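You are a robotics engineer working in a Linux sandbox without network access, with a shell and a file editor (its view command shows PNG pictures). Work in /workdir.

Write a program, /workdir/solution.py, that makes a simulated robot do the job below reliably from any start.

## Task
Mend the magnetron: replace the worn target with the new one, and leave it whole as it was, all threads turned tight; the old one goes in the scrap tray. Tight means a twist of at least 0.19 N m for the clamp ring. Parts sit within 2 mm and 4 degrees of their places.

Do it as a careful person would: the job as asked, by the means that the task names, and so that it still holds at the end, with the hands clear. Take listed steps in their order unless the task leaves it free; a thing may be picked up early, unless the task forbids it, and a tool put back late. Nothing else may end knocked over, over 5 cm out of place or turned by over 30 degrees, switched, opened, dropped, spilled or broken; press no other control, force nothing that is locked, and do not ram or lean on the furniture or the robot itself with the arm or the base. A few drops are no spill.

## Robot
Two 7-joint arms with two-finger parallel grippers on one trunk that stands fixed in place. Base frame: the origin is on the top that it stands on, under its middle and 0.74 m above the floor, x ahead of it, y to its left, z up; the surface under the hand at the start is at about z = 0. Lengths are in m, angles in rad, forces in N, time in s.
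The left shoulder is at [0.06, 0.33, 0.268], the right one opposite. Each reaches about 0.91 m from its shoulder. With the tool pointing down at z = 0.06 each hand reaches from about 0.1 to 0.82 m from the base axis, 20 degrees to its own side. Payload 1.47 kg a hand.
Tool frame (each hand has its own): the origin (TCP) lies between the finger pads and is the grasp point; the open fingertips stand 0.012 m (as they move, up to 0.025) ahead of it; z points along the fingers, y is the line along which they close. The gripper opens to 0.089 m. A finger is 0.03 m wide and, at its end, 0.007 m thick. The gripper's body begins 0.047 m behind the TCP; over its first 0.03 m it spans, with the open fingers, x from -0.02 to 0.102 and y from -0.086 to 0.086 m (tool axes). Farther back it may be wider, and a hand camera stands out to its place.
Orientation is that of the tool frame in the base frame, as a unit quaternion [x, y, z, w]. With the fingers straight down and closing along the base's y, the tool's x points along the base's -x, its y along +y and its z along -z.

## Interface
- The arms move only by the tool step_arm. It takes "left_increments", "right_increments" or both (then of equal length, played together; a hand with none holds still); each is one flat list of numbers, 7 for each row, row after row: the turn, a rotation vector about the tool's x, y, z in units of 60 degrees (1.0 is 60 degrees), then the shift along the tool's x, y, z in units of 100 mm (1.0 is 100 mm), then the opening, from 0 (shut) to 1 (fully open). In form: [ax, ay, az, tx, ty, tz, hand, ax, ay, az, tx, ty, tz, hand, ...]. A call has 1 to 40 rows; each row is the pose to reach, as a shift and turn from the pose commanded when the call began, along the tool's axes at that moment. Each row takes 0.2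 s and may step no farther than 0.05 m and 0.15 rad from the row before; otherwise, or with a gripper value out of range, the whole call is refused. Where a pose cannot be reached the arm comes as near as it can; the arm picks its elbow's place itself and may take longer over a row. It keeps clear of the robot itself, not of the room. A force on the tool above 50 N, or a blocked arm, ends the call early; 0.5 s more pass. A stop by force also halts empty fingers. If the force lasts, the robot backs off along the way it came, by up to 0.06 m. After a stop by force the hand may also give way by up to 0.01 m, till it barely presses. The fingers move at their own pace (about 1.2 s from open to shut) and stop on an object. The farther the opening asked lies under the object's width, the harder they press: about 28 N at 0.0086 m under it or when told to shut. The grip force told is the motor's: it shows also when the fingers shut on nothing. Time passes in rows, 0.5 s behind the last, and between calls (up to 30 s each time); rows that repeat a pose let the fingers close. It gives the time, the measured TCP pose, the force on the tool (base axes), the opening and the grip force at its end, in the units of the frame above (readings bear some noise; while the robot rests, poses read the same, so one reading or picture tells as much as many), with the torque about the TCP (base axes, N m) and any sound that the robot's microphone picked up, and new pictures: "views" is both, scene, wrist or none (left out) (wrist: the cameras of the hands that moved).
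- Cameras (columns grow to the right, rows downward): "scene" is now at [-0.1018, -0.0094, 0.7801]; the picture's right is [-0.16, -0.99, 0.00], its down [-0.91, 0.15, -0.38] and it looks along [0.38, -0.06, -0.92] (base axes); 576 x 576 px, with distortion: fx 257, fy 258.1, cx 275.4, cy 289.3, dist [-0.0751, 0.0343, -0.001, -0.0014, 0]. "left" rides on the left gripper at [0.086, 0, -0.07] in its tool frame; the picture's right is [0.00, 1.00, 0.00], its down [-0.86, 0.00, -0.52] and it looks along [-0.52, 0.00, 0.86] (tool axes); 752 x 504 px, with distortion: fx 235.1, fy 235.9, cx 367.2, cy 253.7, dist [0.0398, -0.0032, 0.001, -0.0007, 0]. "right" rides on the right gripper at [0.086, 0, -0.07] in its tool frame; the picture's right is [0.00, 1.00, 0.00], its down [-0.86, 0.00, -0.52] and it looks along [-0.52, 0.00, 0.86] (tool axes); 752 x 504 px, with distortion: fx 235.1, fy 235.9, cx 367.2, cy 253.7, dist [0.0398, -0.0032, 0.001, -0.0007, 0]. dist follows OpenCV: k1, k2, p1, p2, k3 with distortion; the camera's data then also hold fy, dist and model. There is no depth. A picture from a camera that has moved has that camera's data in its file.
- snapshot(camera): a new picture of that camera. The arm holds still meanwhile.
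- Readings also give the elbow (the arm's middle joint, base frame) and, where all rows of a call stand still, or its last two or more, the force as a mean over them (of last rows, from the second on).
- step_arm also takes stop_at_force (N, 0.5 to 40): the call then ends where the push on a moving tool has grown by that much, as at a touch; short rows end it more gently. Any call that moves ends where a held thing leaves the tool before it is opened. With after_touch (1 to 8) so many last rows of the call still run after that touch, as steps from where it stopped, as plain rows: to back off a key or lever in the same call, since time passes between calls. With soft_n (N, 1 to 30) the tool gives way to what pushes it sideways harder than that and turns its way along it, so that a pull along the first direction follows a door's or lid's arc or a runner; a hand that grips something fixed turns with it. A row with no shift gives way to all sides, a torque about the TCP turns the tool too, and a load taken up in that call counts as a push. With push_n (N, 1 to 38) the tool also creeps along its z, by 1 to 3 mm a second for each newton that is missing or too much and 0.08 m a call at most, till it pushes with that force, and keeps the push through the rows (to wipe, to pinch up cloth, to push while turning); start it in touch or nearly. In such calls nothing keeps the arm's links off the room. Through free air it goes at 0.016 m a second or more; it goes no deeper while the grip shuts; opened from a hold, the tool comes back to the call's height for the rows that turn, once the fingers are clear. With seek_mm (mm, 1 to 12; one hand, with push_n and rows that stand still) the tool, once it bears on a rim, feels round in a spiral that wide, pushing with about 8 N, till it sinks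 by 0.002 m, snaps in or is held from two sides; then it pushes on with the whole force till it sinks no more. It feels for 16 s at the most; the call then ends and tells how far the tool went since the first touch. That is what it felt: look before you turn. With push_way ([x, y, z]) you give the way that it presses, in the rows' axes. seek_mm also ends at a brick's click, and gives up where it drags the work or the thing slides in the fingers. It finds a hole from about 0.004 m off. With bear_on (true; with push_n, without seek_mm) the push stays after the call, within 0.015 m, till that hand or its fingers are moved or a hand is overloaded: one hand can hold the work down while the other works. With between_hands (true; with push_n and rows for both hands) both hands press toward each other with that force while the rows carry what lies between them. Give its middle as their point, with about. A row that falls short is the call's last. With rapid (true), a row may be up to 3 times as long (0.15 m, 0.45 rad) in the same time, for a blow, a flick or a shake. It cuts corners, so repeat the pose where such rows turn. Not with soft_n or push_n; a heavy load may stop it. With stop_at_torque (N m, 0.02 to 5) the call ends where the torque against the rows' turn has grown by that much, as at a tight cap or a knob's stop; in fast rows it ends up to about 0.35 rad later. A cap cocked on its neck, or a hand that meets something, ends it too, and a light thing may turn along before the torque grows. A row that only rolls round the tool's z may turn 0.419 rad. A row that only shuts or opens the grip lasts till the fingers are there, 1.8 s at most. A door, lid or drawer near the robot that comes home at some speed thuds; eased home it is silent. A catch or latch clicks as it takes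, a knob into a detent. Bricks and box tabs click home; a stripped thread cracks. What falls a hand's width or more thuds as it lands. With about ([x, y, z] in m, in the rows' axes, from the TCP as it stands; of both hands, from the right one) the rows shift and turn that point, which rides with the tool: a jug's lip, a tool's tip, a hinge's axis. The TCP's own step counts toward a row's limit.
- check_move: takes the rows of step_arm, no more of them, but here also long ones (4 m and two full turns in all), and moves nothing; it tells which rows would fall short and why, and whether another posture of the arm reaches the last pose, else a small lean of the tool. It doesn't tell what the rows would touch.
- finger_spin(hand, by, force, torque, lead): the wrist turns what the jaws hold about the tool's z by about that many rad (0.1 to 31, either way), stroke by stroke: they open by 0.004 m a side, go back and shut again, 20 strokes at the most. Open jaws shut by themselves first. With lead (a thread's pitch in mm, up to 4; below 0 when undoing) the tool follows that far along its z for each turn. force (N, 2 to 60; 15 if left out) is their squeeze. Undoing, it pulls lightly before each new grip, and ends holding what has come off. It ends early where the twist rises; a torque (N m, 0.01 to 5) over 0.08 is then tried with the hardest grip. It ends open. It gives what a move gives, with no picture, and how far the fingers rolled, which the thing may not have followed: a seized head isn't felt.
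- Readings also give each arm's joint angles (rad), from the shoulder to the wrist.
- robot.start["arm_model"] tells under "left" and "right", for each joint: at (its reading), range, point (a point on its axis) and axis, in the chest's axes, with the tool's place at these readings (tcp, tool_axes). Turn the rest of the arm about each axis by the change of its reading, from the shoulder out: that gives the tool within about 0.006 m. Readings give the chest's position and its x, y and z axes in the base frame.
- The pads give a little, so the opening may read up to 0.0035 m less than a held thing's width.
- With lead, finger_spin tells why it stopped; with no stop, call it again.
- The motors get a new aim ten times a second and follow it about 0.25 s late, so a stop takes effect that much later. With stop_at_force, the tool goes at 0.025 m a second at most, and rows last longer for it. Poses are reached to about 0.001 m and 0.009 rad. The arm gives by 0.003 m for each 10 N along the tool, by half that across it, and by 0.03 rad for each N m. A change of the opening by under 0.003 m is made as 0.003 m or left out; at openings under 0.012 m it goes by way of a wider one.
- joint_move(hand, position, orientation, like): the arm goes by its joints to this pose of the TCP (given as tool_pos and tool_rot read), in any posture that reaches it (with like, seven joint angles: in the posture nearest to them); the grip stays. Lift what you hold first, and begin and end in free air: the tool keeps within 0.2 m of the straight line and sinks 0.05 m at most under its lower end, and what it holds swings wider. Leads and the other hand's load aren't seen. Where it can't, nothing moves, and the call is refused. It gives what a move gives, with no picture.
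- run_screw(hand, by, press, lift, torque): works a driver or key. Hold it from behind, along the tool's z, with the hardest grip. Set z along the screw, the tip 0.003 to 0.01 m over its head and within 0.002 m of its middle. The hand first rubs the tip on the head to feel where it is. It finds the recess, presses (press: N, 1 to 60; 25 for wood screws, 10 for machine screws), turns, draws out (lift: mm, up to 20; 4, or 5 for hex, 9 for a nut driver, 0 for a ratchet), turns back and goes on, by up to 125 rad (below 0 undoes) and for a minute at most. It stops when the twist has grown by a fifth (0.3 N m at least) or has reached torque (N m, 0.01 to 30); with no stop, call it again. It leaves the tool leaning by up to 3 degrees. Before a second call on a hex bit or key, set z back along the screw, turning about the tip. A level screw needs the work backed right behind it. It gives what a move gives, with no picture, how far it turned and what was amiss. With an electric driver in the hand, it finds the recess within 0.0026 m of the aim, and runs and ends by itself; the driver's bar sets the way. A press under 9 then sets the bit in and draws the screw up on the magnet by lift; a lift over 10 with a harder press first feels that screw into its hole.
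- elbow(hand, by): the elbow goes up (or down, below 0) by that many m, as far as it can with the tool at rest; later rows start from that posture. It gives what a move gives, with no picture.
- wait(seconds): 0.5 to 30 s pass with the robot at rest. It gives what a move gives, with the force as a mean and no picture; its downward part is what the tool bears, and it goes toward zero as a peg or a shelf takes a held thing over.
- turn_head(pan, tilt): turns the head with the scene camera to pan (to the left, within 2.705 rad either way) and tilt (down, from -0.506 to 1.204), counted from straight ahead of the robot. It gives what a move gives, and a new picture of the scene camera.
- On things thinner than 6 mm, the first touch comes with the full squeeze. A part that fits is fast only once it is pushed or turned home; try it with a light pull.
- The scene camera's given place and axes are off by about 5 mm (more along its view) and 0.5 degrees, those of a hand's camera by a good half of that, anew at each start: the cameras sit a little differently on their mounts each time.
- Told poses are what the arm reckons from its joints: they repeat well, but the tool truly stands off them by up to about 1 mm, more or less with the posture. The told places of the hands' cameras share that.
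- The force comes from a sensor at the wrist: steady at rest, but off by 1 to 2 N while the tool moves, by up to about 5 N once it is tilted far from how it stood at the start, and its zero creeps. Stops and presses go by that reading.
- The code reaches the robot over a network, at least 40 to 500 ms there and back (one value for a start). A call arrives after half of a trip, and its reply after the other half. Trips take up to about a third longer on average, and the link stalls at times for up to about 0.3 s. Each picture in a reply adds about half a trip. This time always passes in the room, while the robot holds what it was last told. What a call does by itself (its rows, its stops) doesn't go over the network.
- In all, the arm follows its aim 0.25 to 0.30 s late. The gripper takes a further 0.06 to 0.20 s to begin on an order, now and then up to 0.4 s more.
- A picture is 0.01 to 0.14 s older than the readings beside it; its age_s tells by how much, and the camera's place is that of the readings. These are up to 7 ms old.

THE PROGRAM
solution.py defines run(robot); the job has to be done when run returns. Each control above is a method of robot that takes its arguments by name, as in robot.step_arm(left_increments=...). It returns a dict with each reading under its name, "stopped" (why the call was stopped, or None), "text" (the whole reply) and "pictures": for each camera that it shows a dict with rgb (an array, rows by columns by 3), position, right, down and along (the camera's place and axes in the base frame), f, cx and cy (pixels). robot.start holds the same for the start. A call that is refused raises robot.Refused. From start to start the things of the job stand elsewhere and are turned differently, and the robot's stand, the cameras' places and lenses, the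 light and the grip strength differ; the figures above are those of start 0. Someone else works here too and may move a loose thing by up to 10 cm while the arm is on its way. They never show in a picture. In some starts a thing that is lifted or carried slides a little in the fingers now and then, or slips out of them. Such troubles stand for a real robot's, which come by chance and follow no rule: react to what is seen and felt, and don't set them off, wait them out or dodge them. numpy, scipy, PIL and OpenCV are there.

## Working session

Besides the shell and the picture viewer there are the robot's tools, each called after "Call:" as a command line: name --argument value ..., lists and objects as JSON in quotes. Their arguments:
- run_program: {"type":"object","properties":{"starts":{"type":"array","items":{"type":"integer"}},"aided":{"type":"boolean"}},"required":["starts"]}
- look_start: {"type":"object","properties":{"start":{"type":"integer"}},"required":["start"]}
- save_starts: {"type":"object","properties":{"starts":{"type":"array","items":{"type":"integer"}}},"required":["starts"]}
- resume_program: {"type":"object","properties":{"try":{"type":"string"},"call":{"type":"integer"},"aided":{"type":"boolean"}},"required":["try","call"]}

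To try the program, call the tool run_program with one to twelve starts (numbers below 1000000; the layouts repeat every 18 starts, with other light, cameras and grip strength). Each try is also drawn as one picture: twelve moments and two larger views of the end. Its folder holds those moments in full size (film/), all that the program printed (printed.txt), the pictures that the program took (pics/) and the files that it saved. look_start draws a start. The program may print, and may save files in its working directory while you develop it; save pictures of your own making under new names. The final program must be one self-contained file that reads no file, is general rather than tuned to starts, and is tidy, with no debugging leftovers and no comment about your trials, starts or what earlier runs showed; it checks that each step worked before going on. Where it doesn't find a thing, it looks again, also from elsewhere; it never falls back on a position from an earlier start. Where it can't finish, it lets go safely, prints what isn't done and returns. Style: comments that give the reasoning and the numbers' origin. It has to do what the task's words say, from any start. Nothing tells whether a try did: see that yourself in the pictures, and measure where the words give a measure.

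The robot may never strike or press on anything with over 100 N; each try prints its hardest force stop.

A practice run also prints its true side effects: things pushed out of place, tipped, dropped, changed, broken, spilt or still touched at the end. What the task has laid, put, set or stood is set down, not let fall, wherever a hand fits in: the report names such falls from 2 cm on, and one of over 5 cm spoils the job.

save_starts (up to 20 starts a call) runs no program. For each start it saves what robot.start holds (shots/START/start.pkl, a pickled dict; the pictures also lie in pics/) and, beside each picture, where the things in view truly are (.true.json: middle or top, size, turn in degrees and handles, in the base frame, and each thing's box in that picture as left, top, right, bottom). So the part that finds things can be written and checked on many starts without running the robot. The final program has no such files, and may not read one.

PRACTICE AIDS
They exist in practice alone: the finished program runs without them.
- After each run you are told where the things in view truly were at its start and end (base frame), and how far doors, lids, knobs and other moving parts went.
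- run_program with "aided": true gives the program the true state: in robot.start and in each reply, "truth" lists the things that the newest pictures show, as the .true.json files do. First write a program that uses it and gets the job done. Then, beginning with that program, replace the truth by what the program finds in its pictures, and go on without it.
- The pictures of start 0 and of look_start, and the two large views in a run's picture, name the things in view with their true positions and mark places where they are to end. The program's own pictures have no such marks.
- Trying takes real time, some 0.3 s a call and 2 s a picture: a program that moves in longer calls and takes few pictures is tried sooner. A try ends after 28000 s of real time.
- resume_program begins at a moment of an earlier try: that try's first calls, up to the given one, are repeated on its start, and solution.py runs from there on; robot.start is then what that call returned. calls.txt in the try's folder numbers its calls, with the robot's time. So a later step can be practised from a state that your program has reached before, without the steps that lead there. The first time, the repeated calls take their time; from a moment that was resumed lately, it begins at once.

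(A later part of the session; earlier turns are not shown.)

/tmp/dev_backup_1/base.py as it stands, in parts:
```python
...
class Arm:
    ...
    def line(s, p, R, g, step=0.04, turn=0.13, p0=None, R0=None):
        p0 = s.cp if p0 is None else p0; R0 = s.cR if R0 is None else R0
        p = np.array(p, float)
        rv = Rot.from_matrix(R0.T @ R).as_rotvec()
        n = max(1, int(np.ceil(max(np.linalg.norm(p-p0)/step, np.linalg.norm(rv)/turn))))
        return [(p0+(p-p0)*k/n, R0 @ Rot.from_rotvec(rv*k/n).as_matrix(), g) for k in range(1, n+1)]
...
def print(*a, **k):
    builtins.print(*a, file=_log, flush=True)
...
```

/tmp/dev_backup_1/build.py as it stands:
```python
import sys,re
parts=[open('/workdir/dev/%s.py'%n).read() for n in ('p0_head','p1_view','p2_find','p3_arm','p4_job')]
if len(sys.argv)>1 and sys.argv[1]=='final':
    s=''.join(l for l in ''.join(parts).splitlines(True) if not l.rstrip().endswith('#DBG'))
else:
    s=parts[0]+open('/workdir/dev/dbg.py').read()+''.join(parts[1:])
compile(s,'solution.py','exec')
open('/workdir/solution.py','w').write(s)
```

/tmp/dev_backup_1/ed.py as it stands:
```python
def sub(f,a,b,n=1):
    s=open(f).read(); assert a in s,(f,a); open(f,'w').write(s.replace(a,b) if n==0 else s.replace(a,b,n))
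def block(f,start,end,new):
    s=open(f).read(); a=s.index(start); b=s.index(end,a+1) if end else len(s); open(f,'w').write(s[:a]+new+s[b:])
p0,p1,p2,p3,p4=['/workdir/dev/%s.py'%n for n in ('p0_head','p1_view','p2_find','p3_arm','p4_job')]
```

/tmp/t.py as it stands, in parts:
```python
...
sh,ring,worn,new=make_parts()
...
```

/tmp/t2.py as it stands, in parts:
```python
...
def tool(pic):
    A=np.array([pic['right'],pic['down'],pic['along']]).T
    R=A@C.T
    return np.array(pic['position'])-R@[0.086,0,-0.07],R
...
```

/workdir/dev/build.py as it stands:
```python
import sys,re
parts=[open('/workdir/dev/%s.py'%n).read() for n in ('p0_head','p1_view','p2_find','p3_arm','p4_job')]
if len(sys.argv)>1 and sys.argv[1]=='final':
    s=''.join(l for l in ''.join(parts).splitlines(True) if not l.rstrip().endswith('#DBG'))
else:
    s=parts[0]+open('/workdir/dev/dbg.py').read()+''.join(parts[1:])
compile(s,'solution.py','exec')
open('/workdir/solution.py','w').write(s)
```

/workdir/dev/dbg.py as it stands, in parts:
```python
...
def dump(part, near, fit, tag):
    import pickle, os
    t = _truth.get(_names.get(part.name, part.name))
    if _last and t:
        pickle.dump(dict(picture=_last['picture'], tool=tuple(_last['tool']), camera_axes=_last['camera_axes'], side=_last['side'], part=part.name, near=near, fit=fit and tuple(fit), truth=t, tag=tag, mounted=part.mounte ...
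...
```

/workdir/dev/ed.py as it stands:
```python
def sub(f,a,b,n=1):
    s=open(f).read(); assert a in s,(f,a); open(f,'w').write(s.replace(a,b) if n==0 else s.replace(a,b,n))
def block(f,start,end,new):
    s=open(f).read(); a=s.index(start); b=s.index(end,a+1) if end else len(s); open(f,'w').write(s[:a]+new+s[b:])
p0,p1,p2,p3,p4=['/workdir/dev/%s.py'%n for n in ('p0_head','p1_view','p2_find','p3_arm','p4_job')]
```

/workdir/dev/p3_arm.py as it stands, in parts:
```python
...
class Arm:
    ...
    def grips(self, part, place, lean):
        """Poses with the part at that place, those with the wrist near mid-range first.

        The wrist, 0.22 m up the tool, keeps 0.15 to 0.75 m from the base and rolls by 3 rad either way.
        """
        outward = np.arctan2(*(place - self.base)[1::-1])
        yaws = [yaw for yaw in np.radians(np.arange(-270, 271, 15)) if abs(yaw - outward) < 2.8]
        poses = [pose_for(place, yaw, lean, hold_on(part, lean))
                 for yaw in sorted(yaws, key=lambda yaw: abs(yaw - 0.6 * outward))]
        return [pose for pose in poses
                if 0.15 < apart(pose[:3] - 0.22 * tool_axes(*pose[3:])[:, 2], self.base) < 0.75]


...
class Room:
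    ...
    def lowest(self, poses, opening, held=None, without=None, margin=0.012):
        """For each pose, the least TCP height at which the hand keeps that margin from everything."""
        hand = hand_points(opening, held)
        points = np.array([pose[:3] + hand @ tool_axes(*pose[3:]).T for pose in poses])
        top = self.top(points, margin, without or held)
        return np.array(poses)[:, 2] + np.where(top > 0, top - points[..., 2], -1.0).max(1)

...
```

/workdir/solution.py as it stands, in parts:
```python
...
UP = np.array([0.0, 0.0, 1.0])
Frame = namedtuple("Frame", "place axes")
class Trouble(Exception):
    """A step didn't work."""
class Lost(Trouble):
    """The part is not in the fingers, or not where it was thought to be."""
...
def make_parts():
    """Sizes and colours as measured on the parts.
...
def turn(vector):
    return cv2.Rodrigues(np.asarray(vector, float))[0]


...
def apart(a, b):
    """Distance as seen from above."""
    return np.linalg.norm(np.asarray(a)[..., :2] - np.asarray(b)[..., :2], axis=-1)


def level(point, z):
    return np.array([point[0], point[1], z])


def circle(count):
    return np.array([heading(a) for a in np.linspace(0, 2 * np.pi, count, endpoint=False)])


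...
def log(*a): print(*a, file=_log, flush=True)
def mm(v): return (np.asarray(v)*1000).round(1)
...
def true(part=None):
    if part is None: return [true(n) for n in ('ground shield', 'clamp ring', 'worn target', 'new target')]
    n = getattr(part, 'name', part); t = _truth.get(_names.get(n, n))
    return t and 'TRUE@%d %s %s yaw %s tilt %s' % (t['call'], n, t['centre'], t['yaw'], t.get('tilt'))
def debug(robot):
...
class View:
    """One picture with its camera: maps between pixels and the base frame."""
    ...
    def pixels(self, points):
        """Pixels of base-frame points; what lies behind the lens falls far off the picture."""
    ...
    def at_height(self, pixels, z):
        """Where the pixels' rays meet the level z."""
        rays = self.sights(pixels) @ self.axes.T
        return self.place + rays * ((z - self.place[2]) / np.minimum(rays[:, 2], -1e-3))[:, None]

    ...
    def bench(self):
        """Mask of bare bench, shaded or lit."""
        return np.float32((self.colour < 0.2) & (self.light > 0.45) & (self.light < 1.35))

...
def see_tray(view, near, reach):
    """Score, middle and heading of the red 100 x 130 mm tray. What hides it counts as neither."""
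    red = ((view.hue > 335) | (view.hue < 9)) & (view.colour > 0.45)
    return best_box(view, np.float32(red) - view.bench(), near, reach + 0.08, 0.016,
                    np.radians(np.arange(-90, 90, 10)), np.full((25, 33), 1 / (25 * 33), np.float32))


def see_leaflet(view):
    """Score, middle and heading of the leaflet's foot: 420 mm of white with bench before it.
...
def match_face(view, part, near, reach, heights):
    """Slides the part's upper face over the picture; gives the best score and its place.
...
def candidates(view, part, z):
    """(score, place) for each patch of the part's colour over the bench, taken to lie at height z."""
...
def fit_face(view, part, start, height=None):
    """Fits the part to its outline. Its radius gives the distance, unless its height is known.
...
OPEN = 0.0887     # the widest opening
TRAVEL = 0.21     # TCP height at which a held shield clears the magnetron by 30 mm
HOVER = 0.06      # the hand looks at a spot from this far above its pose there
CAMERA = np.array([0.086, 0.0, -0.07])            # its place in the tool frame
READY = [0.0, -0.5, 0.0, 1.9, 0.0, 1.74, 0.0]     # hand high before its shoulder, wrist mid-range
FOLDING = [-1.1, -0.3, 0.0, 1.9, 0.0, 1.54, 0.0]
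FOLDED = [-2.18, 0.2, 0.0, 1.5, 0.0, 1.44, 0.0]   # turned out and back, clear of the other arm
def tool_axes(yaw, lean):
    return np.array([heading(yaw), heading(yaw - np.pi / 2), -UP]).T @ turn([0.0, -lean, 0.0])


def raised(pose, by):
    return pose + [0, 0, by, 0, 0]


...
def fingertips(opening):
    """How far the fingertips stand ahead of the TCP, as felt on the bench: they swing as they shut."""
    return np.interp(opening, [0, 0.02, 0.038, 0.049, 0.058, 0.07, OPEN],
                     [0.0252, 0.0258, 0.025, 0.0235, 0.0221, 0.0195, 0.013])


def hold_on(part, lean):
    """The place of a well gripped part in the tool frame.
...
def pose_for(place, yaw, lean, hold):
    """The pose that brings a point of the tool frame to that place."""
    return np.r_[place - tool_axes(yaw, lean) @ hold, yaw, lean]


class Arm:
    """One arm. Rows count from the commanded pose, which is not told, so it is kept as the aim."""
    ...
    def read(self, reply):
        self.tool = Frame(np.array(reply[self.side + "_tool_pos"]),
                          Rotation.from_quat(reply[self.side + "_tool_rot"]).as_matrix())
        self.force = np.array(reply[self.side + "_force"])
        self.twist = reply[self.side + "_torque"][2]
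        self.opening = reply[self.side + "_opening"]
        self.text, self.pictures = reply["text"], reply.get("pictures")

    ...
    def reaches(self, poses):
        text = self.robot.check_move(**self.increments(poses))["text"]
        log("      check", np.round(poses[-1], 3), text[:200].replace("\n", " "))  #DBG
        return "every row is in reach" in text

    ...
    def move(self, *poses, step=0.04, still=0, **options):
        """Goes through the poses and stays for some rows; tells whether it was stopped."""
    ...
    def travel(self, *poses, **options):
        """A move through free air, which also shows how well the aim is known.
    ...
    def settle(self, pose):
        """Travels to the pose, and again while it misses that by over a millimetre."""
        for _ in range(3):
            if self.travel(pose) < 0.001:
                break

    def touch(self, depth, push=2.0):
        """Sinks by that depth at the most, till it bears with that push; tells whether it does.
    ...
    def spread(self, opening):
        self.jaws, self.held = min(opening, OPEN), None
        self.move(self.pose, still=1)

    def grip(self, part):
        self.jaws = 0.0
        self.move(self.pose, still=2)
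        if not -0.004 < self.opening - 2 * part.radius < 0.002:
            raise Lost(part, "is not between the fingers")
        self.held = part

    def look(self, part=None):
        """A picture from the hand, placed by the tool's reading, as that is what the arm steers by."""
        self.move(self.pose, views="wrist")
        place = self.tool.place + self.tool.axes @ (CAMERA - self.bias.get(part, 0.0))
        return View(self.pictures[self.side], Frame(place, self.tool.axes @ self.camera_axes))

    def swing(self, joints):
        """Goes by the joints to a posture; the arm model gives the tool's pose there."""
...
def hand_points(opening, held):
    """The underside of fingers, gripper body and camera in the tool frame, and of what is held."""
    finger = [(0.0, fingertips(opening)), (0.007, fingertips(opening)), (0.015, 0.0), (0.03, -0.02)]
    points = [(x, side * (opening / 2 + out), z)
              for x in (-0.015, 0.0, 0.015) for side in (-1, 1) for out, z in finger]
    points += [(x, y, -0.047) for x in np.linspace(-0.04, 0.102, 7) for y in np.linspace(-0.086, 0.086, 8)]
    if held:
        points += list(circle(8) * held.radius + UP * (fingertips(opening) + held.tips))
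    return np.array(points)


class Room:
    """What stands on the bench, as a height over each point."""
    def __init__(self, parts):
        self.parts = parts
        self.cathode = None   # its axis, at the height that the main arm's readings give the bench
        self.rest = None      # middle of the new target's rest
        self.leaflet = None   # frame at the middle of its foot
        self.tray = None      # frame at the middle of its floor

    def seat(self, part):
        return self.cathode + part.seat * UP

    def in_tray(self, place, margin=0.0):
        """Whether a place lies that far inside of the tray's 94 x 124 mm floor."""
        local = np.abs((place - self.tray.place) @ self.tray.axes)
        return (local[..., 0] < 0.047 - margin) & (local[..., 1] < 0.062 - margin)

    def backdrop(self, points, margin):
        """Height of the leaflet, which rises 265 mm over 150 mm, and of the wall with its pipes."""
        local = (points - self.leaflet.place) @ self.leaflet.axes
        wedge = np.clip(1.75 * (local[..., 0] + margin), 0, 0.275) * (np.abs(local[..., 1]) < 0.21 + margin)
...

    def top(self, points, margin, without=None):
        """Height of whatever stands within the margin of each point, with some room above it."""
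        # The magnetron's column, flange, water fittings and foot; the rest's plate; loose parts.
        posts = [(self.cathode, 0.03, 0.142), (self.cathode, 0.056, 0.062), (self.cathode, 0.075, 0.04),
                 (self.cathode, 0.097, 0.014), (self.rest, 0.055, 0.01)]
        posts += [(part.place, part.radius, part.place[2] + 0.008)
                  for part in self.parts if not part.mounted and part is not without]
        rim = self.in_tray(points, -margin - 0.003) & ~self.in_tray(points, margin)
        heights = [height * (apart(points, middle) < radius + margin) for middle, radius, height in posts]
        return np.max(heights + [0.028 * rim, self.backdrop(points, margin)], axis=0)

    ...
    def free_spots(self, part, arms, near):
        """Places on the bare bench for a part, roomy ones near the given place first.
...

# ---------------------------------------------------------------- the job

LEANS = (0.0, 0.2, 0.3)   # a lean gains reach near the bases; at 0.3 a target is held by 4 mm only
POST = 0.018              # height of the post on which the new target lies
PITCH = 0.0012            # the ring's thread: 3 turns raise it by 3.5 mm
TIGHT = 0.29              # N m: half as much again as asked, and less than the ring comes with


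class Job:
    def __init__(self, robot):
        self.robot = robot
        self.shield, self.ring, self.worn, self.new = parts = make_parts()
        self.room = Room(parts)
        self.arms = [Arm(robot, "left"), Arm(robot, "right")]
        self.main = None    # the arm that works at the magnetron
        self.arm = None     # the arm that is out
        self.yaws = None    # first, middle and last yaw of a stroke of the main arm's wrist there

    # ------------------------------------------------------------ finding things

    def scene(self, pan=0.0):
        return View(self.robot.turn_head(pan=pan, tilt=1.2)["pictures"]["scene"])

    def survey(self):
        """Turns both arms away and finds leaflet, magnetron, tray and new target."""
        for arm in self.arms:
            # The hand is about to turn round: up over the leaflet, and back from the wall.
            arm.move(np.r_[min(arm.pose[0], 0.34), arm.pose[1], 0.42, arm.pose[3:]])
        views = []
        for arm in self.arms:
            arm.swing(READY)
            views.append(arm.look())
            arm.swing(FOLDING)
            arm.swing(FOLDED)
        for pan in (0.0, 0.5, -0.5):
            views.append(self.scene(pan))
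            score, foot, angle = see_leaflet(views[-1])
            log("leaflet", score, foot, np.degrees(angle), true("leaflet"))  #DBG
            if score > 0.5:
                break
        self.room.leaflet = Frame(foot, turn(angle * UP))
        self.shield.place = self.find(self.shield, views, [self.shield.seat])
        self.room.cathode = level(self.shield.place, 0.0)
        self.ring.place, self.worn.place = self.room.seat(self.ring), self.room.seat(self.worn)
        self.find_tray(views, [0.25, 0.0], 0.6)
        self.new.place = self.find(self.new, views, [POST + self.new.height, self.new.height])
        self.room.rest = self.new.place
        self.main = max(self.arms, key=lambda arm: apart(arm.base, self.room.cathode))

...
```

```bash
cd /workdir && python3 - <<'E'
exec(open('/workdir/dev/ed.py').read())
sub(p3,'''        The wrist, 0.22 m up the tool, keeps 0.15 to 0.75 m from the base and rolls by 3 rad either way.
''','''        The wrist, 0.22 m up the tool, rolls by 3 rad either way. It gets 0.74 m from the base, and
        as near as 0.178 m at the bench, where the folded elbow is the limit.
''')
sub(p3,'''        return [pose for pose in poses
                if 0.15 < apart(pose[:3] - 0.22 * tool_axes(*pose[3:])[:, 2], self.base) < 0.75]
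''','''        nearest = np.interp(place[2], [0.02, 0.12], [0.178, 0.14])
        return [pose for pose in poses
                if nearest < apart(pose[:3] - 0.22 * tool_axes(*pose[3:])[:, 2], self.base) < 0.74]
''')
sub(p3,'''        self.tray = None      # frame at the middle of its floor
''','''        self.tray = None      # frame at the middle of its floor
        self.blocked = []     # spots where the hand met something unforeseen
''')
sub(p3,'''        posts += [(part.place''','''        posts += [(spot, 0.03, 0.058) for spot in self.blocked]
        posts += [(part.place''')
open(p4,'w').write('''# ---------------------------------------------------------------- the job

LEANS = (0.0, 0.15, -0.15, 0.3, -0.3)   # for tight places; at 0.3 a target is held by 4.5 mm only
POST = 0.018      # height of the post on which the new target lies
PITCH = 0.0012    # the ring's thread: 3 turns raise it by 3.5 mm
TIGHT = 0.29      # N m: half as much again as asked, and less than the ring comes with


class Job:
    def __init__(self, robot):
        self.robot = robot
        self.shield, self.ring, self.worn, self.new = parts = make_parts()
        self.room = Room(parts)
        self.arms = [Arm(robot, "left"), Arm(robot, "right")]
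        self.main = None    # the arm that works at the magnetron
        self.arm = None     # the arm that is out
        self.yaws = None    # first, middle and last yaw of a stroke of the main arm's wrist there
        self.failed = []    # poses from which a part could not be taken

    # ------------------------------------------------------------ finding things

    def scene(self, pan=0.0):
        return View(self.robot.turn_head(pan=pan, tilt=1.2)["pictures"]["scene"])

    def survey(self):
        """Turns both arms away and finds leaflet, magnetron, tray and new target."""
        for arm in self.arms:
            # The hand is about to turn round: up over the leaflet, and back from the wall.
            arm.move(np.r_[min(arm.pose[0], 0.34), arm.pose[1], 0.42, arm.pose[3:]])
        views = []
        for arm in self.arms:
            arm.swing(READY)
            views.append(arm.look())
            arm.swing(FOLDING)
            arm.swing(FOLDED)
        for pan in (0.0, 0.5, -0.5):
            views.append(self.scene(pan))
            score, foot, angle = see_leaflet(views[-1])
            log("leaflet", score, foot, np.degrees(angle), true("leaflet"))  #DBG
            if score > 0.5:
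                break
        self.room.leaflet = Frame(foot, turn(angle * UP))
        self.shield.place = self.find(self.shield, views, [self.shield.seat])
        self.room.cathode = level(self.shield.place, 0.0)
        self.find_tray(views, [0.25, 0.0], 0.6)
        self.new.place = self.room.rest = self.find(self.new, views, [POST + self.new.height])
        self.main = max(self.arms, key=lambda arm: apart(arm.base, self.room.cathode))

    def find_tray(self, views, near, reach):
        score, middle, angle = max((see_tray(view, near, reach) for view in views), key=lambda seen: seen[0])
        log("tray", score, middle, np.degrees(angle), true("scrap tray"))  #DBG
        if score < 0.4:
            raise Trouble("the scrap tray is not in sight")
        # The tray's walls shift it by up to 8 mm in a near picture; that is no sign of a move.
        if self.room.tray is None or apart(middle, self.room.tray.place) > 0.015:
            self.room.tray = Frame(level(middle, 0.004), turn(angle * UP))

    def mistaken(self, view, part, place):
        """Whether a look-alike lies in that line of sight: a picture on the leaflet, or a part."""
        pixel = view.pixels(place)
        if self.room.backdrop(view.at_height(pixel, 0.0)[0], 0.0) > 0.01:
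            return True
        return not part.hole and any(
            apart(view.at_height(pixel, other.place[2])[0], other.place) < other.radius + 0.005
            for other in self.room.parts if other is not part and other.place is not None)

    def find(self, part, views, heights):
        """The place that looks most like the part in all views together."""
        best = (0.0, None)
        for view in views:
            for score, place in (found for z in heights for found in candidates(view, part, z)):
                if score > 0.5 and not self.mistaken(view, part, place):
                    # Things that merely share the colour score up to 0.45.
                    votes = [match_face(other, part, place, 0.015, [place[2]])[0] - 0.45 for other in views]
                    log("   candidate", part.name, place, round(score, 2), np.round(votes, 2))  #DBG
                    best = max(best, (np.sum(np.maximum(votes, 0)), place), key=lambda seen: seen[0])
        log("found", part.name, best, true(part))  #DBG
        if best[0] < 0.1:
            raise Lost(part, "is not in sight")
        return best[1]

    def search(self, part):
        """Looks for a part that is not where it was, from more and more places."""
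        arm, views = self.arm, []
        heights = [part.height, part.seat, part.seat + part.height]
        arm.spread(OPEN)
        for y in (arm.pose[1], -0.25, 0.25, 0.0):
            try:
                self.go(np.array([0.3, np.clip(y, -0.3, 0.3), 0.3, 0.0, 0.0]))
                views += [arm.look(), self.scene()]
                part.place = self.find(part, views, heights)
                break
            except Trouble:
                continue
        else:
            raise Trouble("the %s is nowhere in sight" % part.name)
        if self.yaws is not None:
            part.mounted = False
            if apart(part.place, self.room.cathode) < 0.03:
                self.go_over(self.at_seat(part))
                self.sight(part)
                part.mounted = bool(np.all(np.abs(part.place - self.room.seat(part)) < [0.003, 0.003, 0.005]))

    def measure(self, part, view, near, reach, spread, tag=""):
        """Fits the part's face within a reach of a place and a spread of its height; None if absent."""
        heights = near[2] + np.arange(-spread, spread + 1e-6, 0.003)
        score, place = match_face(view, part, near, reach, heights)
        fit = fit_face(view, part, place) if score > 0.5 else None
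        log("   measure", tag, part.name, "score %.2f" % score, mm(place), fit and (mm(fit.place), np.degrees(fit.axis[:2]).round(1), round(fit.share, 2)), true(part))  #DBG
        dump(part, near, fit, tag)  #DBG
        return fit if fit and fit.share > 0.4 else None

    def sight(self, part):
        """Looks from the hand at a loose part and notes its place."""
        view = self.arm.look()
        fit = self.measure(part, view, part.place, 0.02, 0.018, "sight")
        if fit is None:
            part.place = self.find(part, [view], [part.height, POST + part.height])
            return
        # The line of sight is surer than the distance, so the part is set on what it stands on.
        floors = np.array([self.room.tray.place[2] * self.room.in_tray(fit.place), POST])
        tops = self.room.cathode[2] + floors + part.height
        top = tops[np.argmin(np.abs(tops - fit.place[2]))]
        as_before = view.at_height(view.pixels(fit.place), part.place[2])[0]
        if self.arm.bias is None and apart(as_before, part.place) < 0.015:
            part.place = as_before
        elif abs(top - fit.place[2]) < 0.006:
            part.place = view.at_height(view.pixels(fit.place), top)[0]
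        else:
            part.place = fit.place

    def gauge(self):
        """Looks at the part between the fingers and notes where it sits."""
        arm, part = self.arm, self.arm.held
        fit = self.measure(part, arm.look(), arm.tool.place + arm.tool.axes @ arm.hold, 0.01, 0.012, "gauge")
        if fit:
            arm.hold = arm.tool.axes.T @ (fit.place - arm.tool.place)
            log("   hold", mm(arm.hold), "nominal", mm(hold_on(part, arm.pose[4])))  #DBG

    # ------------------------------------------------------------ carrying things

    def use(self, arm):
        """Brings that arm out, after turning the other away."""
        if self.arm is not arm:
            if self.arm:
                self.withdraw()
                self.arm.swing(FOLDING)
                self.arm.swing(FOLDED)
            self.arm = arm
            arm.swing(FOLDING)
            arm.swing(READY)

    def withdraw(self):
        self.go(np.r_[self.arm.base + [0.3, 0.0, 0.42], 0.0, 0.0])

    def route(self, goal, *beyond):
        """The first way to the goal that the arm can follow, and go on from; or None."""
        arm = self.arm
        opening = 2 * arm.held.radius if arm.held else arm.jaws
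        straight = (arm.pose[0] + goal[0]) / 2
        for bow in [straight] + [x for x in (0.26, 0.32) if x > straight + 0.01]:
            way = self.room.way(arm.pose, goal, bow, opening, arm.held)
            if arm.reaches(way + list(beyond)):
                return way
        return None

    def go(self, goal):
        way = self.route(goal)
        if way is None:
            raise Trouble("the %s arm finds no way" % self.arm.side)
        self.arm.travel(*way)

    def options(self, arm, part, place, lean):
        """Poses with room for the open hand round the part at that place, the roomiest first."""
        poses = [pose for pose in arm.grips(part, place, lean)
                 if not any(np.allclose(pose, other, atol=0.01) for other in self.failed)]
        if not poses:
            return []
        space = sum(self.room.lowest(poses, 2 * part.radius + 0.016, None, part, margin) < np.array(poses)[:, 2]
                    for margin in (0.004, 0.012, 0.025))
        return [poses[k] for k in np.argsort(-space, kind="stable") if space[k]]

    def plan(self, part, places, lean):
        """The first of the places that the arm gets to with the part, and its pose there; or None."""
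        for place in places:
            for low in self.options(self.arm, part, place, lean):
                # 4 mm deeper, so that the pose isn't just at the limit.
                if self.route(raised(low, HOVER), raised(low, -0.004)):
                    return place, low
        return None

    def take(self, part, arms, leans, places=None):
        """Picks the part up, if an arm and a lean get to it and on to one of the places."""
        for arm in sorted(arms, key=lambda arm: arm is not self.arm):
            for lean in leans:
                goals = [place for place in places or [] if self.options(arm, part, place, lean)]
                if (goals or not places) and self.options(arm, part, part.place, lean):
                    self.use(arm)
                    arm.spread(2 * part.radius + 0.02)
                    found = self.plan(part, [part.place], lean)
                    if found and (not places or self.plan(part, goals, lean)):
                        self.pick(part, found[1])
                        return True
        return False

    def fetch(self, part, places=None):
        """Gets a part into a hand that reaches one of the places, or else upright into the main hand.

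        Where no hand gets to both, the part goes by way of the bench.
        """
        arms, leans = (self.arms, LEANS) if places else ([self.main], [0.0])
        if not self.take(part, arms, leans, places):
            spots = self.room.free_spots(part, self.arms, part.place)
            if not self.take(part, self.arms, LEANS, spots):
                raise Trouble("neither arm reaches the %s" % part.name)
            self.put(spots)
            if not self.take(part, arms, leans, places):
                raise Trouble("neither arm gets the %s to its place" % part.name)

    def pick(self, part, low):
        """Takes a part up. A loose one may have been moved, so it is looked at down to the last."""
        arm, (yaw, lean) = self.arm, low[3:]
        self.go(raised(low, HOVER))
        arm.hold = hold_on(part, lean)
        # From here the fingertips are 8 mm above the part.
        over = part.height - part.tips + 0.008
        for slack in (0.02, 0.008):
            planned = part.place
            if not part.mounted:
                self.sight(part)
            if np.linalg.norm(part.place - planned) > slack:
                raise Trouble("the %s has been moved" % part.name)
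            low = pose_for(part.place, yaw, lean, arm.hold)
            self.failed.append(low)
            arm.travel(raised(low, over), stop_at_force=6)
            self.failed.pop()
        self.failed.append(low)
        # Fingertips that meet the ground a little early are round the part all the same.
        if arm.move(low, step=0.004, stop_at_force=5) and arm.pose[2] > low[2] + 0.004:
            raise Trouble("something is in the way at the %s" % part.name)
        arm.grip(part)
        self.failed.pop()
        self.lift()

    def lift(self):
        """Draws the gripped part 16 mm up: out of its seat, but not so high that a slip would matter."""
        arm = self.arm
        arm.move(raised(arm.pose, 0.016), step=0.003)
        arm.held.mounted = False

    def hover(self, places):
        """Carries the held part over the first of the places that is in reach."""
        arm, part = self.arm, self.arm.held
        found = self.plan(part, places, min(LEANS, key=lambda lean: abs(lean - arm.pose[4])))
        if found is None:
            raise Trouble("no place for the %s is in reach" % part.name)
        self.go(raised(found[1], HOVER))
        return found

    def put(self, places):
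        """Sets the held part down at one of the places."""
        arm, part = self.arm, self.arm.held
        place, low = self.hover(places)
        # A part may slide down in the fingers by 8 mm; a touch from 15 mm up is something else.
        if arm.move(raised(low, 0.015), step=0.005, stop_at_force=4) or not arm.touch(0.025, 1.0):
            self.room.blocked.append(place)
            raise Trouble("the %s can't be set down there" % part.name)
        part.place = level(arm.tool.place + arm.tool.axes @ arm.hold, place[2])
        arm.spread(2 * part.radius + 0.014)
        arm.travel(raised(low, HOVER), step=0.015)
        self.sight(part)

    def set_aside(self):
        part = self.arm.held
        self.put(self.room.free_spots(part, [self.arm, self.main], self.arm.pose))

    # ------------------------------------------------------------ work at the magnetron

    def at_seat(self, part, yaw=None):
        """The pose for gripping a part on the magnetron."""
        return pose_for(self.room.seat(part), self.yaws[1] if yaw is None else yaw, 0.0, hold_on(part, 0.0))

    def go_over(self, pose):
        self.use(self.main)
        self.go(raised(pose, TRAVEL - pose[2]))

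    def feel_shield(self):
        """Sets the fingertips on the shield's 10 mm wide top and gives its height."""
        arm, opening = self.main, 0.041
        top = pose_for(self.room.seat(self.shield), self.yaws[1], 0.0, fingertips(opening) * UP)
        arm.travel(raised(top, 0.025))
        arm.spread(opening)
        arm.settle(raised(top, 0.012))
        if not arm.touch(0.018):
            raise Lost(self.shield, "is not on the magnetron")
        return arm.tool.place[2] - fingertips(opening)

    def find_stroke(self):
        """Comes over the magnetron and finds a range of up to 120 degrees for the wrist there."""
        arm, shield = self.main, self.shield
        # At this yaw the camera and the open fingers are farthest from the other arm's base.
        best = np.sign(arm.base[1]) * np.pi / 4
        self.go_over(self.at_seat(shield, best))
        yaws = best + np.radians(13) * np.arange(-7, 8)
        free = [arm.reaches([self.at_seat(shield, yaw)]) for yaw in yaws]
        ranges = [yaws[[k, k + steps]] for steps in range(10, 3, -1)
                  for k in sorted(range(15 - steps), key=lambda k: abs(2 * k + steps - 14))
                  if all(free[k:k + steps + 1])]
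        log("free yaws", np.degrees(yaws[free]))  #DBG
        if not ranges:
            raise Trouble("the wrist has no room to turn at the magnetron")
        # 5 degrees at either end are left to spare.
        return np.linspace(*(ranges[0] + np.radians([5, -5])), 3)

    def find_axis(self):
        """Finds the magnetron's axis and height in the main arm's own readings."""
        arm, shield = self.main, self.shield
        self.room.cathode, self.yaws = level(shield.place, 0.0), None
        yaws = self.find_stroke()
        # The camera's error turns with the hand, so looks from two sides part it from the place.
        rows, seen = [], []
        for yaw in yaws[::2]:
            arm.travel(np.r_[self.room.cathode[:2], 0.18, yaw, 0.0], still=1)
            fit = self.measure(shield, arm.look(), self.room.seat(shield), 0.025, 0.015, "axis")
            if fit is None:
                raise Lost(shield, "is not where it seemed to be")
            rows.append(np.c_[np.eye(2), arm.tool.axes[:2, :2]])
            seen.append(fit.place[:2])
        self.room.cathode = level(np.linalg.solve(np.vstack(rows), np.concatenate(seen)), 0.0)
        self.yaws = yaws
        log("axis by sight", mm(self.room.cathode))  #DBG
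        self.room.cathode[2] = self.feel_shield() - shield.seat
        # Fingers that shut on the shield draw the tool onto its axis, along their closing line.
        lines, offsets = [], []
        for yaw in yaws:
            self.reach_for(shield, yaw)
            arm.grip(shield)
            lines.append(arm.tool.axes[:2, 1])
            offsets.append(lines[-1] @ arm.tool.place[:2])
            arm.spread(OPEN)
        self.room.cathode[:2] = np.linalg.lstsq(lines, offsets, rcond=None)[0]
        log("axis by touch", mm(self.room.cathode), mm(np.array(lines) @ self.room.cathode[:2] - offsets), np.degrees(self.yaws))  #DBG
        for part in (shield, self.ring, self.worn):
            part.place = self.room.seat(part)

    def learn_bias(self, part):
        """Compares where the camera sees a mounted part with where it is known to be."""
        arm = self.main
        fit = self.measure(part, arm.look(), self.room.seat(part), 0.012, 0.015, "bias")
        if fit is None:
            raise Lost(part, "is not seen on the magnetron")
        miss = arm.tool.axes.T @ (fit.place - self.room.seat(part))
        arm.bias = miss if arm.bias is None else arm.bias + miss
        log("bias", part.name, mm(arm.bias))  #DBG

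    def reach_for(self, part, yaw=None):
        """Puts the open fingers round a part on the magnetron."""
        arm, low = self.main, self.at_seat(part, yaw)
        over = raised(low, part.height - part.tips + 0.008)
        if self.arm is arm and apart(arm.pose, low) < 0.01:
            arm.travel(raised(arm.pose, max(over[2] - arm.pose[2], 0.0)))
        else:
            self.go_over(low)
        arm.jaws = 2 * part.radius + 0.016
        arm.travel(raised(over, 0.005), still=3)
        arm.travel(low, step=0.004, stop_at_force=5)
        arm.hold = hold_on(part, 0.0)

    def clear_off(self, part):
        """Moves a part that has dropped onto the magnetron to the bench."""
        if apart(part.place, self.room.cathode) < 0.08:
            self.fetch(part)
            self.set_aside()

    def take_off_shield(self):
        if not self.shield.mounted:
            return self.clear_off(self.shield)
        self.reach_for(self.shield)
        self.learn_bias(self.shield)
        self.main.grip(self.shield)
        self.lift()
        self.set_aside()

    def take_off_ring(self):
        """Unscrews the right-hand thread stroke by stroke, with a light pull after each."""
        arm, ring = self.main, self.ring
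        if not ring.mounted:
            return self.clear_off(ring)
        first, _, last = self.yaws
        self.reach_for(ring)
        if not self.unscrewed:
            self.learn_bias(ring)
        self.unscrewed = True
        start, rise = self.at_seat(ring, first), PITCH * (last - first) / (2 * np.pi)
        # Twice the thread's 3 turns, in case the fingers slip.
        for stroke in range(int(12 * np.pi / (last - first))):
            start[2] = self.room.seat(ring)[2] + arm.hold[2] + min(stroke * rise, 3 * PITCH)
            arm.travel(start)
            arm.grip(ring)
            arm.move(start + [0, 0, 0.0016, last - first, 0])
            if not arm.move(raised(arm.pose, 0.008), step=0.001, stop_at_force=4):
                break
            arm.spread(2 * ring.radius + 0.012)
        else:
            raise Trouble("the clamp ring doesn't come loose")
        log("ring free after", stroke + 1)  #DBG
        ring.mounted = False
        self.set_aside()

    def tray_spots(self):
        """Places in the tray: its middle, or a little off where that is too near to a base."""
        tray = self.room.tray
        return [tray.place + tray.axes @ [x, y, self.worn.height]
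                for x, y in ((0, 0), (0.008, 0.02), (0.008, -0.02), (-0.008, 0.02), (-0.008, -0.02))]

    def scrap_worn_target(self):
        self.fetch(self.worn, self.tray_spots())
        self.hover(self.tray_spots())
        self.find_tray([self.arm.look()], self.room.tray.place, 0.12)
        self.put(self.tray_spots())
        self.find_tray([self.arm.look()], self.room.tray.place, 0.12)
        if not self.room.in_tray(self.worn.place, self.worn.radius - 0.006):
            raise Trouble("the worn target is not in the tray")

    def offer(self, part, rim):
        """Lowers a part onto the magnetron and feels round till it sinks; gives its height over its seat.

        Off the axis it bears at the height "rim" over its seat.
        """
        arm = self.main
        self.fetch(part)
        self.go_over(self.at_seat(part))
        arm.travel(raised(self.at_seat(part), rim + 0.014))
        self.gauge()
        low = pose_for(self.room.seat(part), self.yaws[1], 0.0, arm.hold)
        arm.settle(raised(low, rim + 0.004))
        arm.touch(rim + 0.008)
        log("   offered at", mm(arm.tool.place - low[:3]), true(part))  #DBG
        arm.move(arm.pose, still=3, push_n=5, seek_mm=3)
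        log("   sought", mm(arm.tool.place - low[:3]))  #DBG
        self.gauge()
        gap = (arm.tool.place + arm.tool.axes @ arm.hold - self.room.seat(part))[2]
        log("   gap", mm(gap))  #DBG
        return gap

    def leave_on(self, part):
        part.place, part.mounted = self.room.seat(part), True
        self.main.spread(2 * part.radius + 0.014)

    def held_all_round(self):
        """Whether the pocket's wall stops the target on all four sides."""
        arm, middle, pushes = self.main, self.main.pose, []
        for way in circle(4):
            arm.move(middle + np.r_[0.003 * way, 0, 0], step=0.001, still=1)
            pushes.append(-arm.force @ way)
        arm.move(middle, step=0.001)
        log("   pushes", np.round(pushes, 1))  #DBG
        return min(pushes[0] + pushes[2], pushes[1] + pushes[3]) > 5

    def fit_new_target(self):
        arm, new = self.main, self.new
        if self.offer(new, 0.002) > 0.004 or not self.held_all_round():
            raise Trouble("the new target doesn't go into its pocket")
        self.leave_on(new)
        arm.travel(raised(arm.pose, 0.012))
        fit = self.measure(new, arm.look(), self.room.seat(new), 0.008, 0.006, "seated")
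        log("   target off by", fit and mm(arm.tool.axes.T @ (fit.place - self.room.seat(new))))  #DBG

    def fit_ring(self):
        arm, ring = self.main, self.ring
        first, middle, last = self.yaws
        if ring.mounted:
            self.reach_for(ring)
        elif self.offer(ring, 0.007) > 0.0053:
            raise Trouble("the clamp ring doesn't go onto its thread")
        self.leave_on(ring)
        turned = 0.0
        for _ in range(int(12 * np.pi / (last - first))):
            start = raised(self.at_seat(ring, last), max(3 * PITCH - PITCH * turned / (2 * np.pi), 0.0))
            arm.travel(start)
            arm.grip(ring)
            stopped = arm.move(raised(start, -0.0016), start + [0, 0, -0.002, first - last, 0], stop_at_torque=0.15)
            turned += last - arm.pose[3]
            arm.spread(2 * ring.radius + 0.012)
            if stopped:
                break
        else:
            raise Trouble("the clamp ring doesn't get tight")
        log("   turned", np.degrees(turned), true(ring))  #DBG
        arm.travel(self.at_seat(ring, last))
        free = arm.twist
        arm.grip(ring)
        while arm.twist - free < TIGHT:
            if arm.pose[3] < first:
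                raise Trouble("the clamp ring doesn't get tight")
            arm.move(arm.pose - [0, 0, 0, 0.05, 0], still=1)
        log("   twist", arm.twist - free, true(ring))  #DBG
        arm.spread(2 * ring.radius + 0.016)
        arm.travel(self.at_seat(ring))
        fit = self.measure(ring, arm.look(), self.room.seat(ring), 0.006, 0.003, "seated")
        log("   ring off by", fit and mm(fit.place - self.room.seat(ring)))  #DBG

    def fit_shield(self):
        arm, shield = self.main, self.shield
        if shield.mounted:
            self.go_over(self.at_seat(shield))
        elif self.offer(shield, 0.045) > 0.006:
            raise Trouble("the shield doesn't go over the ring")
        self.leave_on(shield)
        arm.travel(raised(arm.pose, TRAVEL - arm.pose[2]), step=0.015)
        top = self.feel_shield()
        log("   shield proud by", mm(top - self.room.seat(shield)[2]))  #DBG
        while "heard" not in arm.text and arm.force[2] < 40:
            arm.move(raised(arm.pose, -0.001), still=1)
        log("   pressed", arm.force, "heard" in arm.text)  #DBG
        arm.move(raised(arm.pose, 0.03), step=0.005)
        top = self.feel_shield()
        log("   shield proud by", mm(top - self.room.seat(shield)[2]))  #DBG
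        arm.travel(raised(arm.pose, 0.04))

    # ------------------------------------------------------------ the order of work

    def attempt(self, step):
        """Runs a step, and again after putting right what went wrong."""
        trouble = None
        for _ in range(8):
            log("==", step.__name__)  #DBG
            try:
                if trouble and self.arm:
                    self.let_go()
                for part in list(self.lost):
                    self.search(part)
                    self.lost.remove(part)
                return step()
            except (Trouble, self.robot.Refused) as raised_now:
                log("!! TROUBLE", repr(raised_now), true(raised_now.part) if isinstance(raised_now, Lost) else "")  #DBG
                trouble = raised_now
                if isinstance(trouble, Lost) and self.arm:
                    self.lost.add(trouble.part)
        raise trouble

    def let_go(self):
        """Frees the hand: it backs up, and sets down what it holds."""
        arm = self.arm
        if not arm.held or arm.held.mounted:
            arm.spread(max(arm.opening, arm.jaws) + 0.012)
        arm.move(raised(arm.pose, np.clip(TRAVEL - arm.pose[2], 0.0, 0.07)), step=0.012)
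        if arm.held:
            self.set_aside()


def run(robot):
    debug(robot)  #DBG
    job = Job(robot)
    steps = [(job.survey, "finding the parts"),
             (job.find_axis, "measuring the magnetron"),
             (job.take_off_shield, "taking the shield off"),
             (job.take_off_ring, "unscrewing the clamp ring"),
             (job.scrap_worn_target, "scrapping the worn target"),
             (job.fit_new_target, "fitting the new target"),
             (job.fit_ring, "tightening the clamp ring"),
             (job.fit_shield, "pressing the shield home")]
    try:
        while steps:
            job.attempt(steps[0][0])
            steps.pop(0)
        job.withdraw()
    except (Trouble, robot.Refused) as trouble:
        print("Stopped: %s. Not done: %s." % (trouble, ", ".join(name for _, name in steps)))
''')
sub(p4,'''        self.failed = []    # poses''','''        self.lost = set()   # parts that have to be searched for
        self.unscrewed = False
        self.failed = []    # poses''')
sub(p4,'''        self.room.cathode = level(self.shield.place, 0.0)
        self.find_tray''','''        self.room.cathode = level(self.shield.place, 0.0)
        self.ring.place, self.worn.place = self.room.seat(self.ring), self.room.seat(self.worn)
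        self.find_tray''')
E
python3 dev/build.py; python3 -m pyflakes solution.py 2>&1 | head
```

```text
python3.13: No module named pyflakes
```

```bash
cd /workdir && python3 - <<'E'
exec(open('/workdir/dev/ed.py').read())
sub(p3,'''        posts = [(self.cathode, 0.03, 0.142), (self.cathode, 0.056, 0.062), (self.cathode, 0.075, 0.04),
                 (self.cathode, 0.097, 0.014), (self.rest, 0.055, 0.01)]''','''        posts = [(self.cathode, radius, height) for radius, height in
                 ((0.022, 0.128), (0.027, 0.095), (0.056, 0.062), (0.075, 0.04), (0.097, 0.014))]
        posts += [(self.rest, 0.055, 0.01)]''')
sub(p3,'''                  for part in self.parts if not part.mounted and part is not without]''','''                  for part in self.parts if part is not without]''')
sub(p3,'''        points += list(circle(8) * held.radius + UP * (fingertips(opening) + held.tips))''','''        points += list(circle(8) * held.radius + UP * (fingertips(opening) + held.tips + SLIDE))''')
sub(p3,'''CAMERA = np''','''SLIDE = 0.008     # a part may slide down in the fingers by this much
CAMERA = np''')
sub(p4,'''        for arm in sorted(arms, key=lambda arm: arm is not self.arm):
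            for lean in leans:
''','''        for lean in leans:
            for arm in sorted(arms, key=lambda arm: arm is not self.arm):
''')
sub(p4,'''            part.place = self.room.seat(part)

    def learn''','''            part.place, part.mounted = self.room.seat(part), True

    def learn''')
E
python3 dev/build.py; cat > dev/lint.py <<'E'
import ast,builtins,sys
src=open('/workdir/solution.py').read(); t=ast.parse(src)
defs=set(dir(builtins)); used={}
for n in ast.walk(t):
    if isinstance(n,(ast.FunctionDef,ast.ClassDef)): defs.add(n.name)
    elif isinstance(n,ast.arg): defs.add(n.arg)
    elif isinstance(n,ast.Name) and not isinstance(n.ctx,ast.Load): defs.add(n.id)
    elif isinstance(n,(ast.Import,ast.ImportFrom)): defs|={(a.asname or a.name).split('.')[0] for a in n.names}
    elif isinstance(n,ast.ExceptHandler) and n.name: defs.add(n.name)
    if isinstance(n,ast.Name) and isinstance(n.ctx,ast.Load): used[n.id]=n.lineno
    if isinstance(n,ast.Attribute) and isinstance(n.ctx,ast.Load): used['.'+n.attr]=n.lineno
print('undefined',[(k,v) for k,v in used.items() if k[0]!='.' and k not in defs])
print('unused',[d for d in defs-set(dir(builtins)) if d not in used and '.'+d not in used and d not in('_','run','__init__')])
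attrs={n.attr for n in ast.walk(t) if isinstance(n,ast.Attribute) and not isinstance(n.ctx,ast.Load)}|defs
print('self?',[(n.attr,n.lineno) for n in ast.walk(t) if isinstance(n,ast.Attribute) and isinstance(n.value,ast.Name) and n.value.id in('self','arm','part','job','room') and n.attr not in attrs])
print('long',[i+1 for i,l in enumerate(src.split('\n')) if len(l)>110 and not l.endswith('#DBG')][:60])
E
python3 dev/lint.py
```

```text
undefined []
unused ['os']
self? []
long [103, 115, 118, 119, 425, 426, 829, 1132]
```

Call:
run_program --starts '[1,2,4]' --aided true

```text
start 1: the program ran to its end; ended at 369 s after 275 calls; force stops 0; side effects: mg worn was dropped, not set down; picture: runs/017_start1/film.png
truly, at the start (base frame, m): new target middle [0.126, 0.045, 0.023], turned -64.0 degrees; clamp ring middle [0.15, 0.2, 0.121], turned -90.0 degrees; ground shield middle [0.15, 0.2, 0.11], turned -90.0 degrees; worn target middle [0.15, 0.2, 0.123], turned -90.0 degrees; scrap top [0.19, 0.44, 0.004], turned -90.0 degrees; leaflet middle [0.435, 0.263, 0.133], turned -77.0 degrees; scrap tray middle [0.19, 0.44, 0.011], turned -90.0 degrees
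truly, at the end (base frame, m): new target middle [0.126, 0.045, 0.023], turned -64.0 degrees; clamp ring middle [0.2, -0.121, 0.009], turned 42.0 degrees; ground shield middle [0.28, 0.0, 0.025], turned -14.0 degrees; worn target middle [0.294, 0.373, 0.005], turned -64.0 degrees; scrap top [0.19, 0.44, 0.004], turned -90.0 degrees
Stopped: neither arm reaches the worn target. Not done: scrapping the worn target, fitting the new target, tightening the clamp ring, pressing the shield home.

start 2: the program ran to its end; ended at 716 s after 460 calls; force stops 0; side effects: none; picture: runs/017_start2/film.png
truly, at the start (base frame, m): new target middle [0.219, -0.363, 0.023], turned -56.0 degrees; clamp ring middle [0.15, -0.2, 0.121], turned -90.0 degrees; ground shield middle [0.15, -0.2, 0.11], turned -90.0 degrees; worn target middle [0.15, -0.2, 0.123], turned -90.0 degrees; scrap top [0.19, 0.04, 0.004], turned -90.0 degrees; leaflet middle [0.476, -0.313, 0.133], turned -98.0 degrees; target rest middle [0.216, -0.365, 0.009], turned -56.0 degrees; scrap tray middle [0.19, 0.04, 0.011], turned -90.0 degrees
truly, at the end (base frame, m): new target middle [0.15, -0.2, 0.123], turned -11.0 degrees; clamp ring middle [0.15, -0.2, 0.121], turned -31.0 degrees; ground shield middle [0.15, -0.2, 0.11], turned -90.0 degrees; worn target middle [0.182, 0.039, 0.009], turned -45.0 degrees; scrap top [0.19, 0.04, 0.004], turned -90.0 degrees; swab tub middle [0.548, 0.338, 0.069], turned -93.0 degrees

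start 4: the program ran to its end; ended at 682 s after 324 calls; force stops 0; side effects: none; picture: runs/017_start4/film.png
truly, at the start (base frame, m): new target middle [0.137, -0.037, 0.023], turned -70.0 degrees; clamp ring middle [0.15, 0.2, 0.121], turned -90.0 degrees; ground shield middle [0.15, 0.2, 0.11], turned -90.0 degrees; worn target middle [0.15, 0.2, 0.123], turned -90.0 degrees; scrap top [0.19, 0.44, 0.004], turned -90.0 degrees; leaflet middle [0.44, 0.212, 0.133], turned -75.0 degrees; vacuum fitting middle [0.552, 0.644, 0.02], turned -93.0 degrees; swab tub middle [0.548, 0.738, 0.069], turned -93.0 degrees; scrap tray middle [0.19, 0.44, 0.011], turned -90.0 degrees
truly, at the end (base frame, m): new target middle [0.15, 0.2, 0.123], turned -160.0 degrees; clamp ring middle [0.15, 0.2, 0.121], turned -25.0 degrees; ground shield middle [0.15, 0.2, 0.11], turned -96.0 degrees; worn target middle [0.194, 0.46, 0.009], turned -32.0 degrees; scrap top [0.19, 0.44, 0.004], turned -90.0 degrees
```

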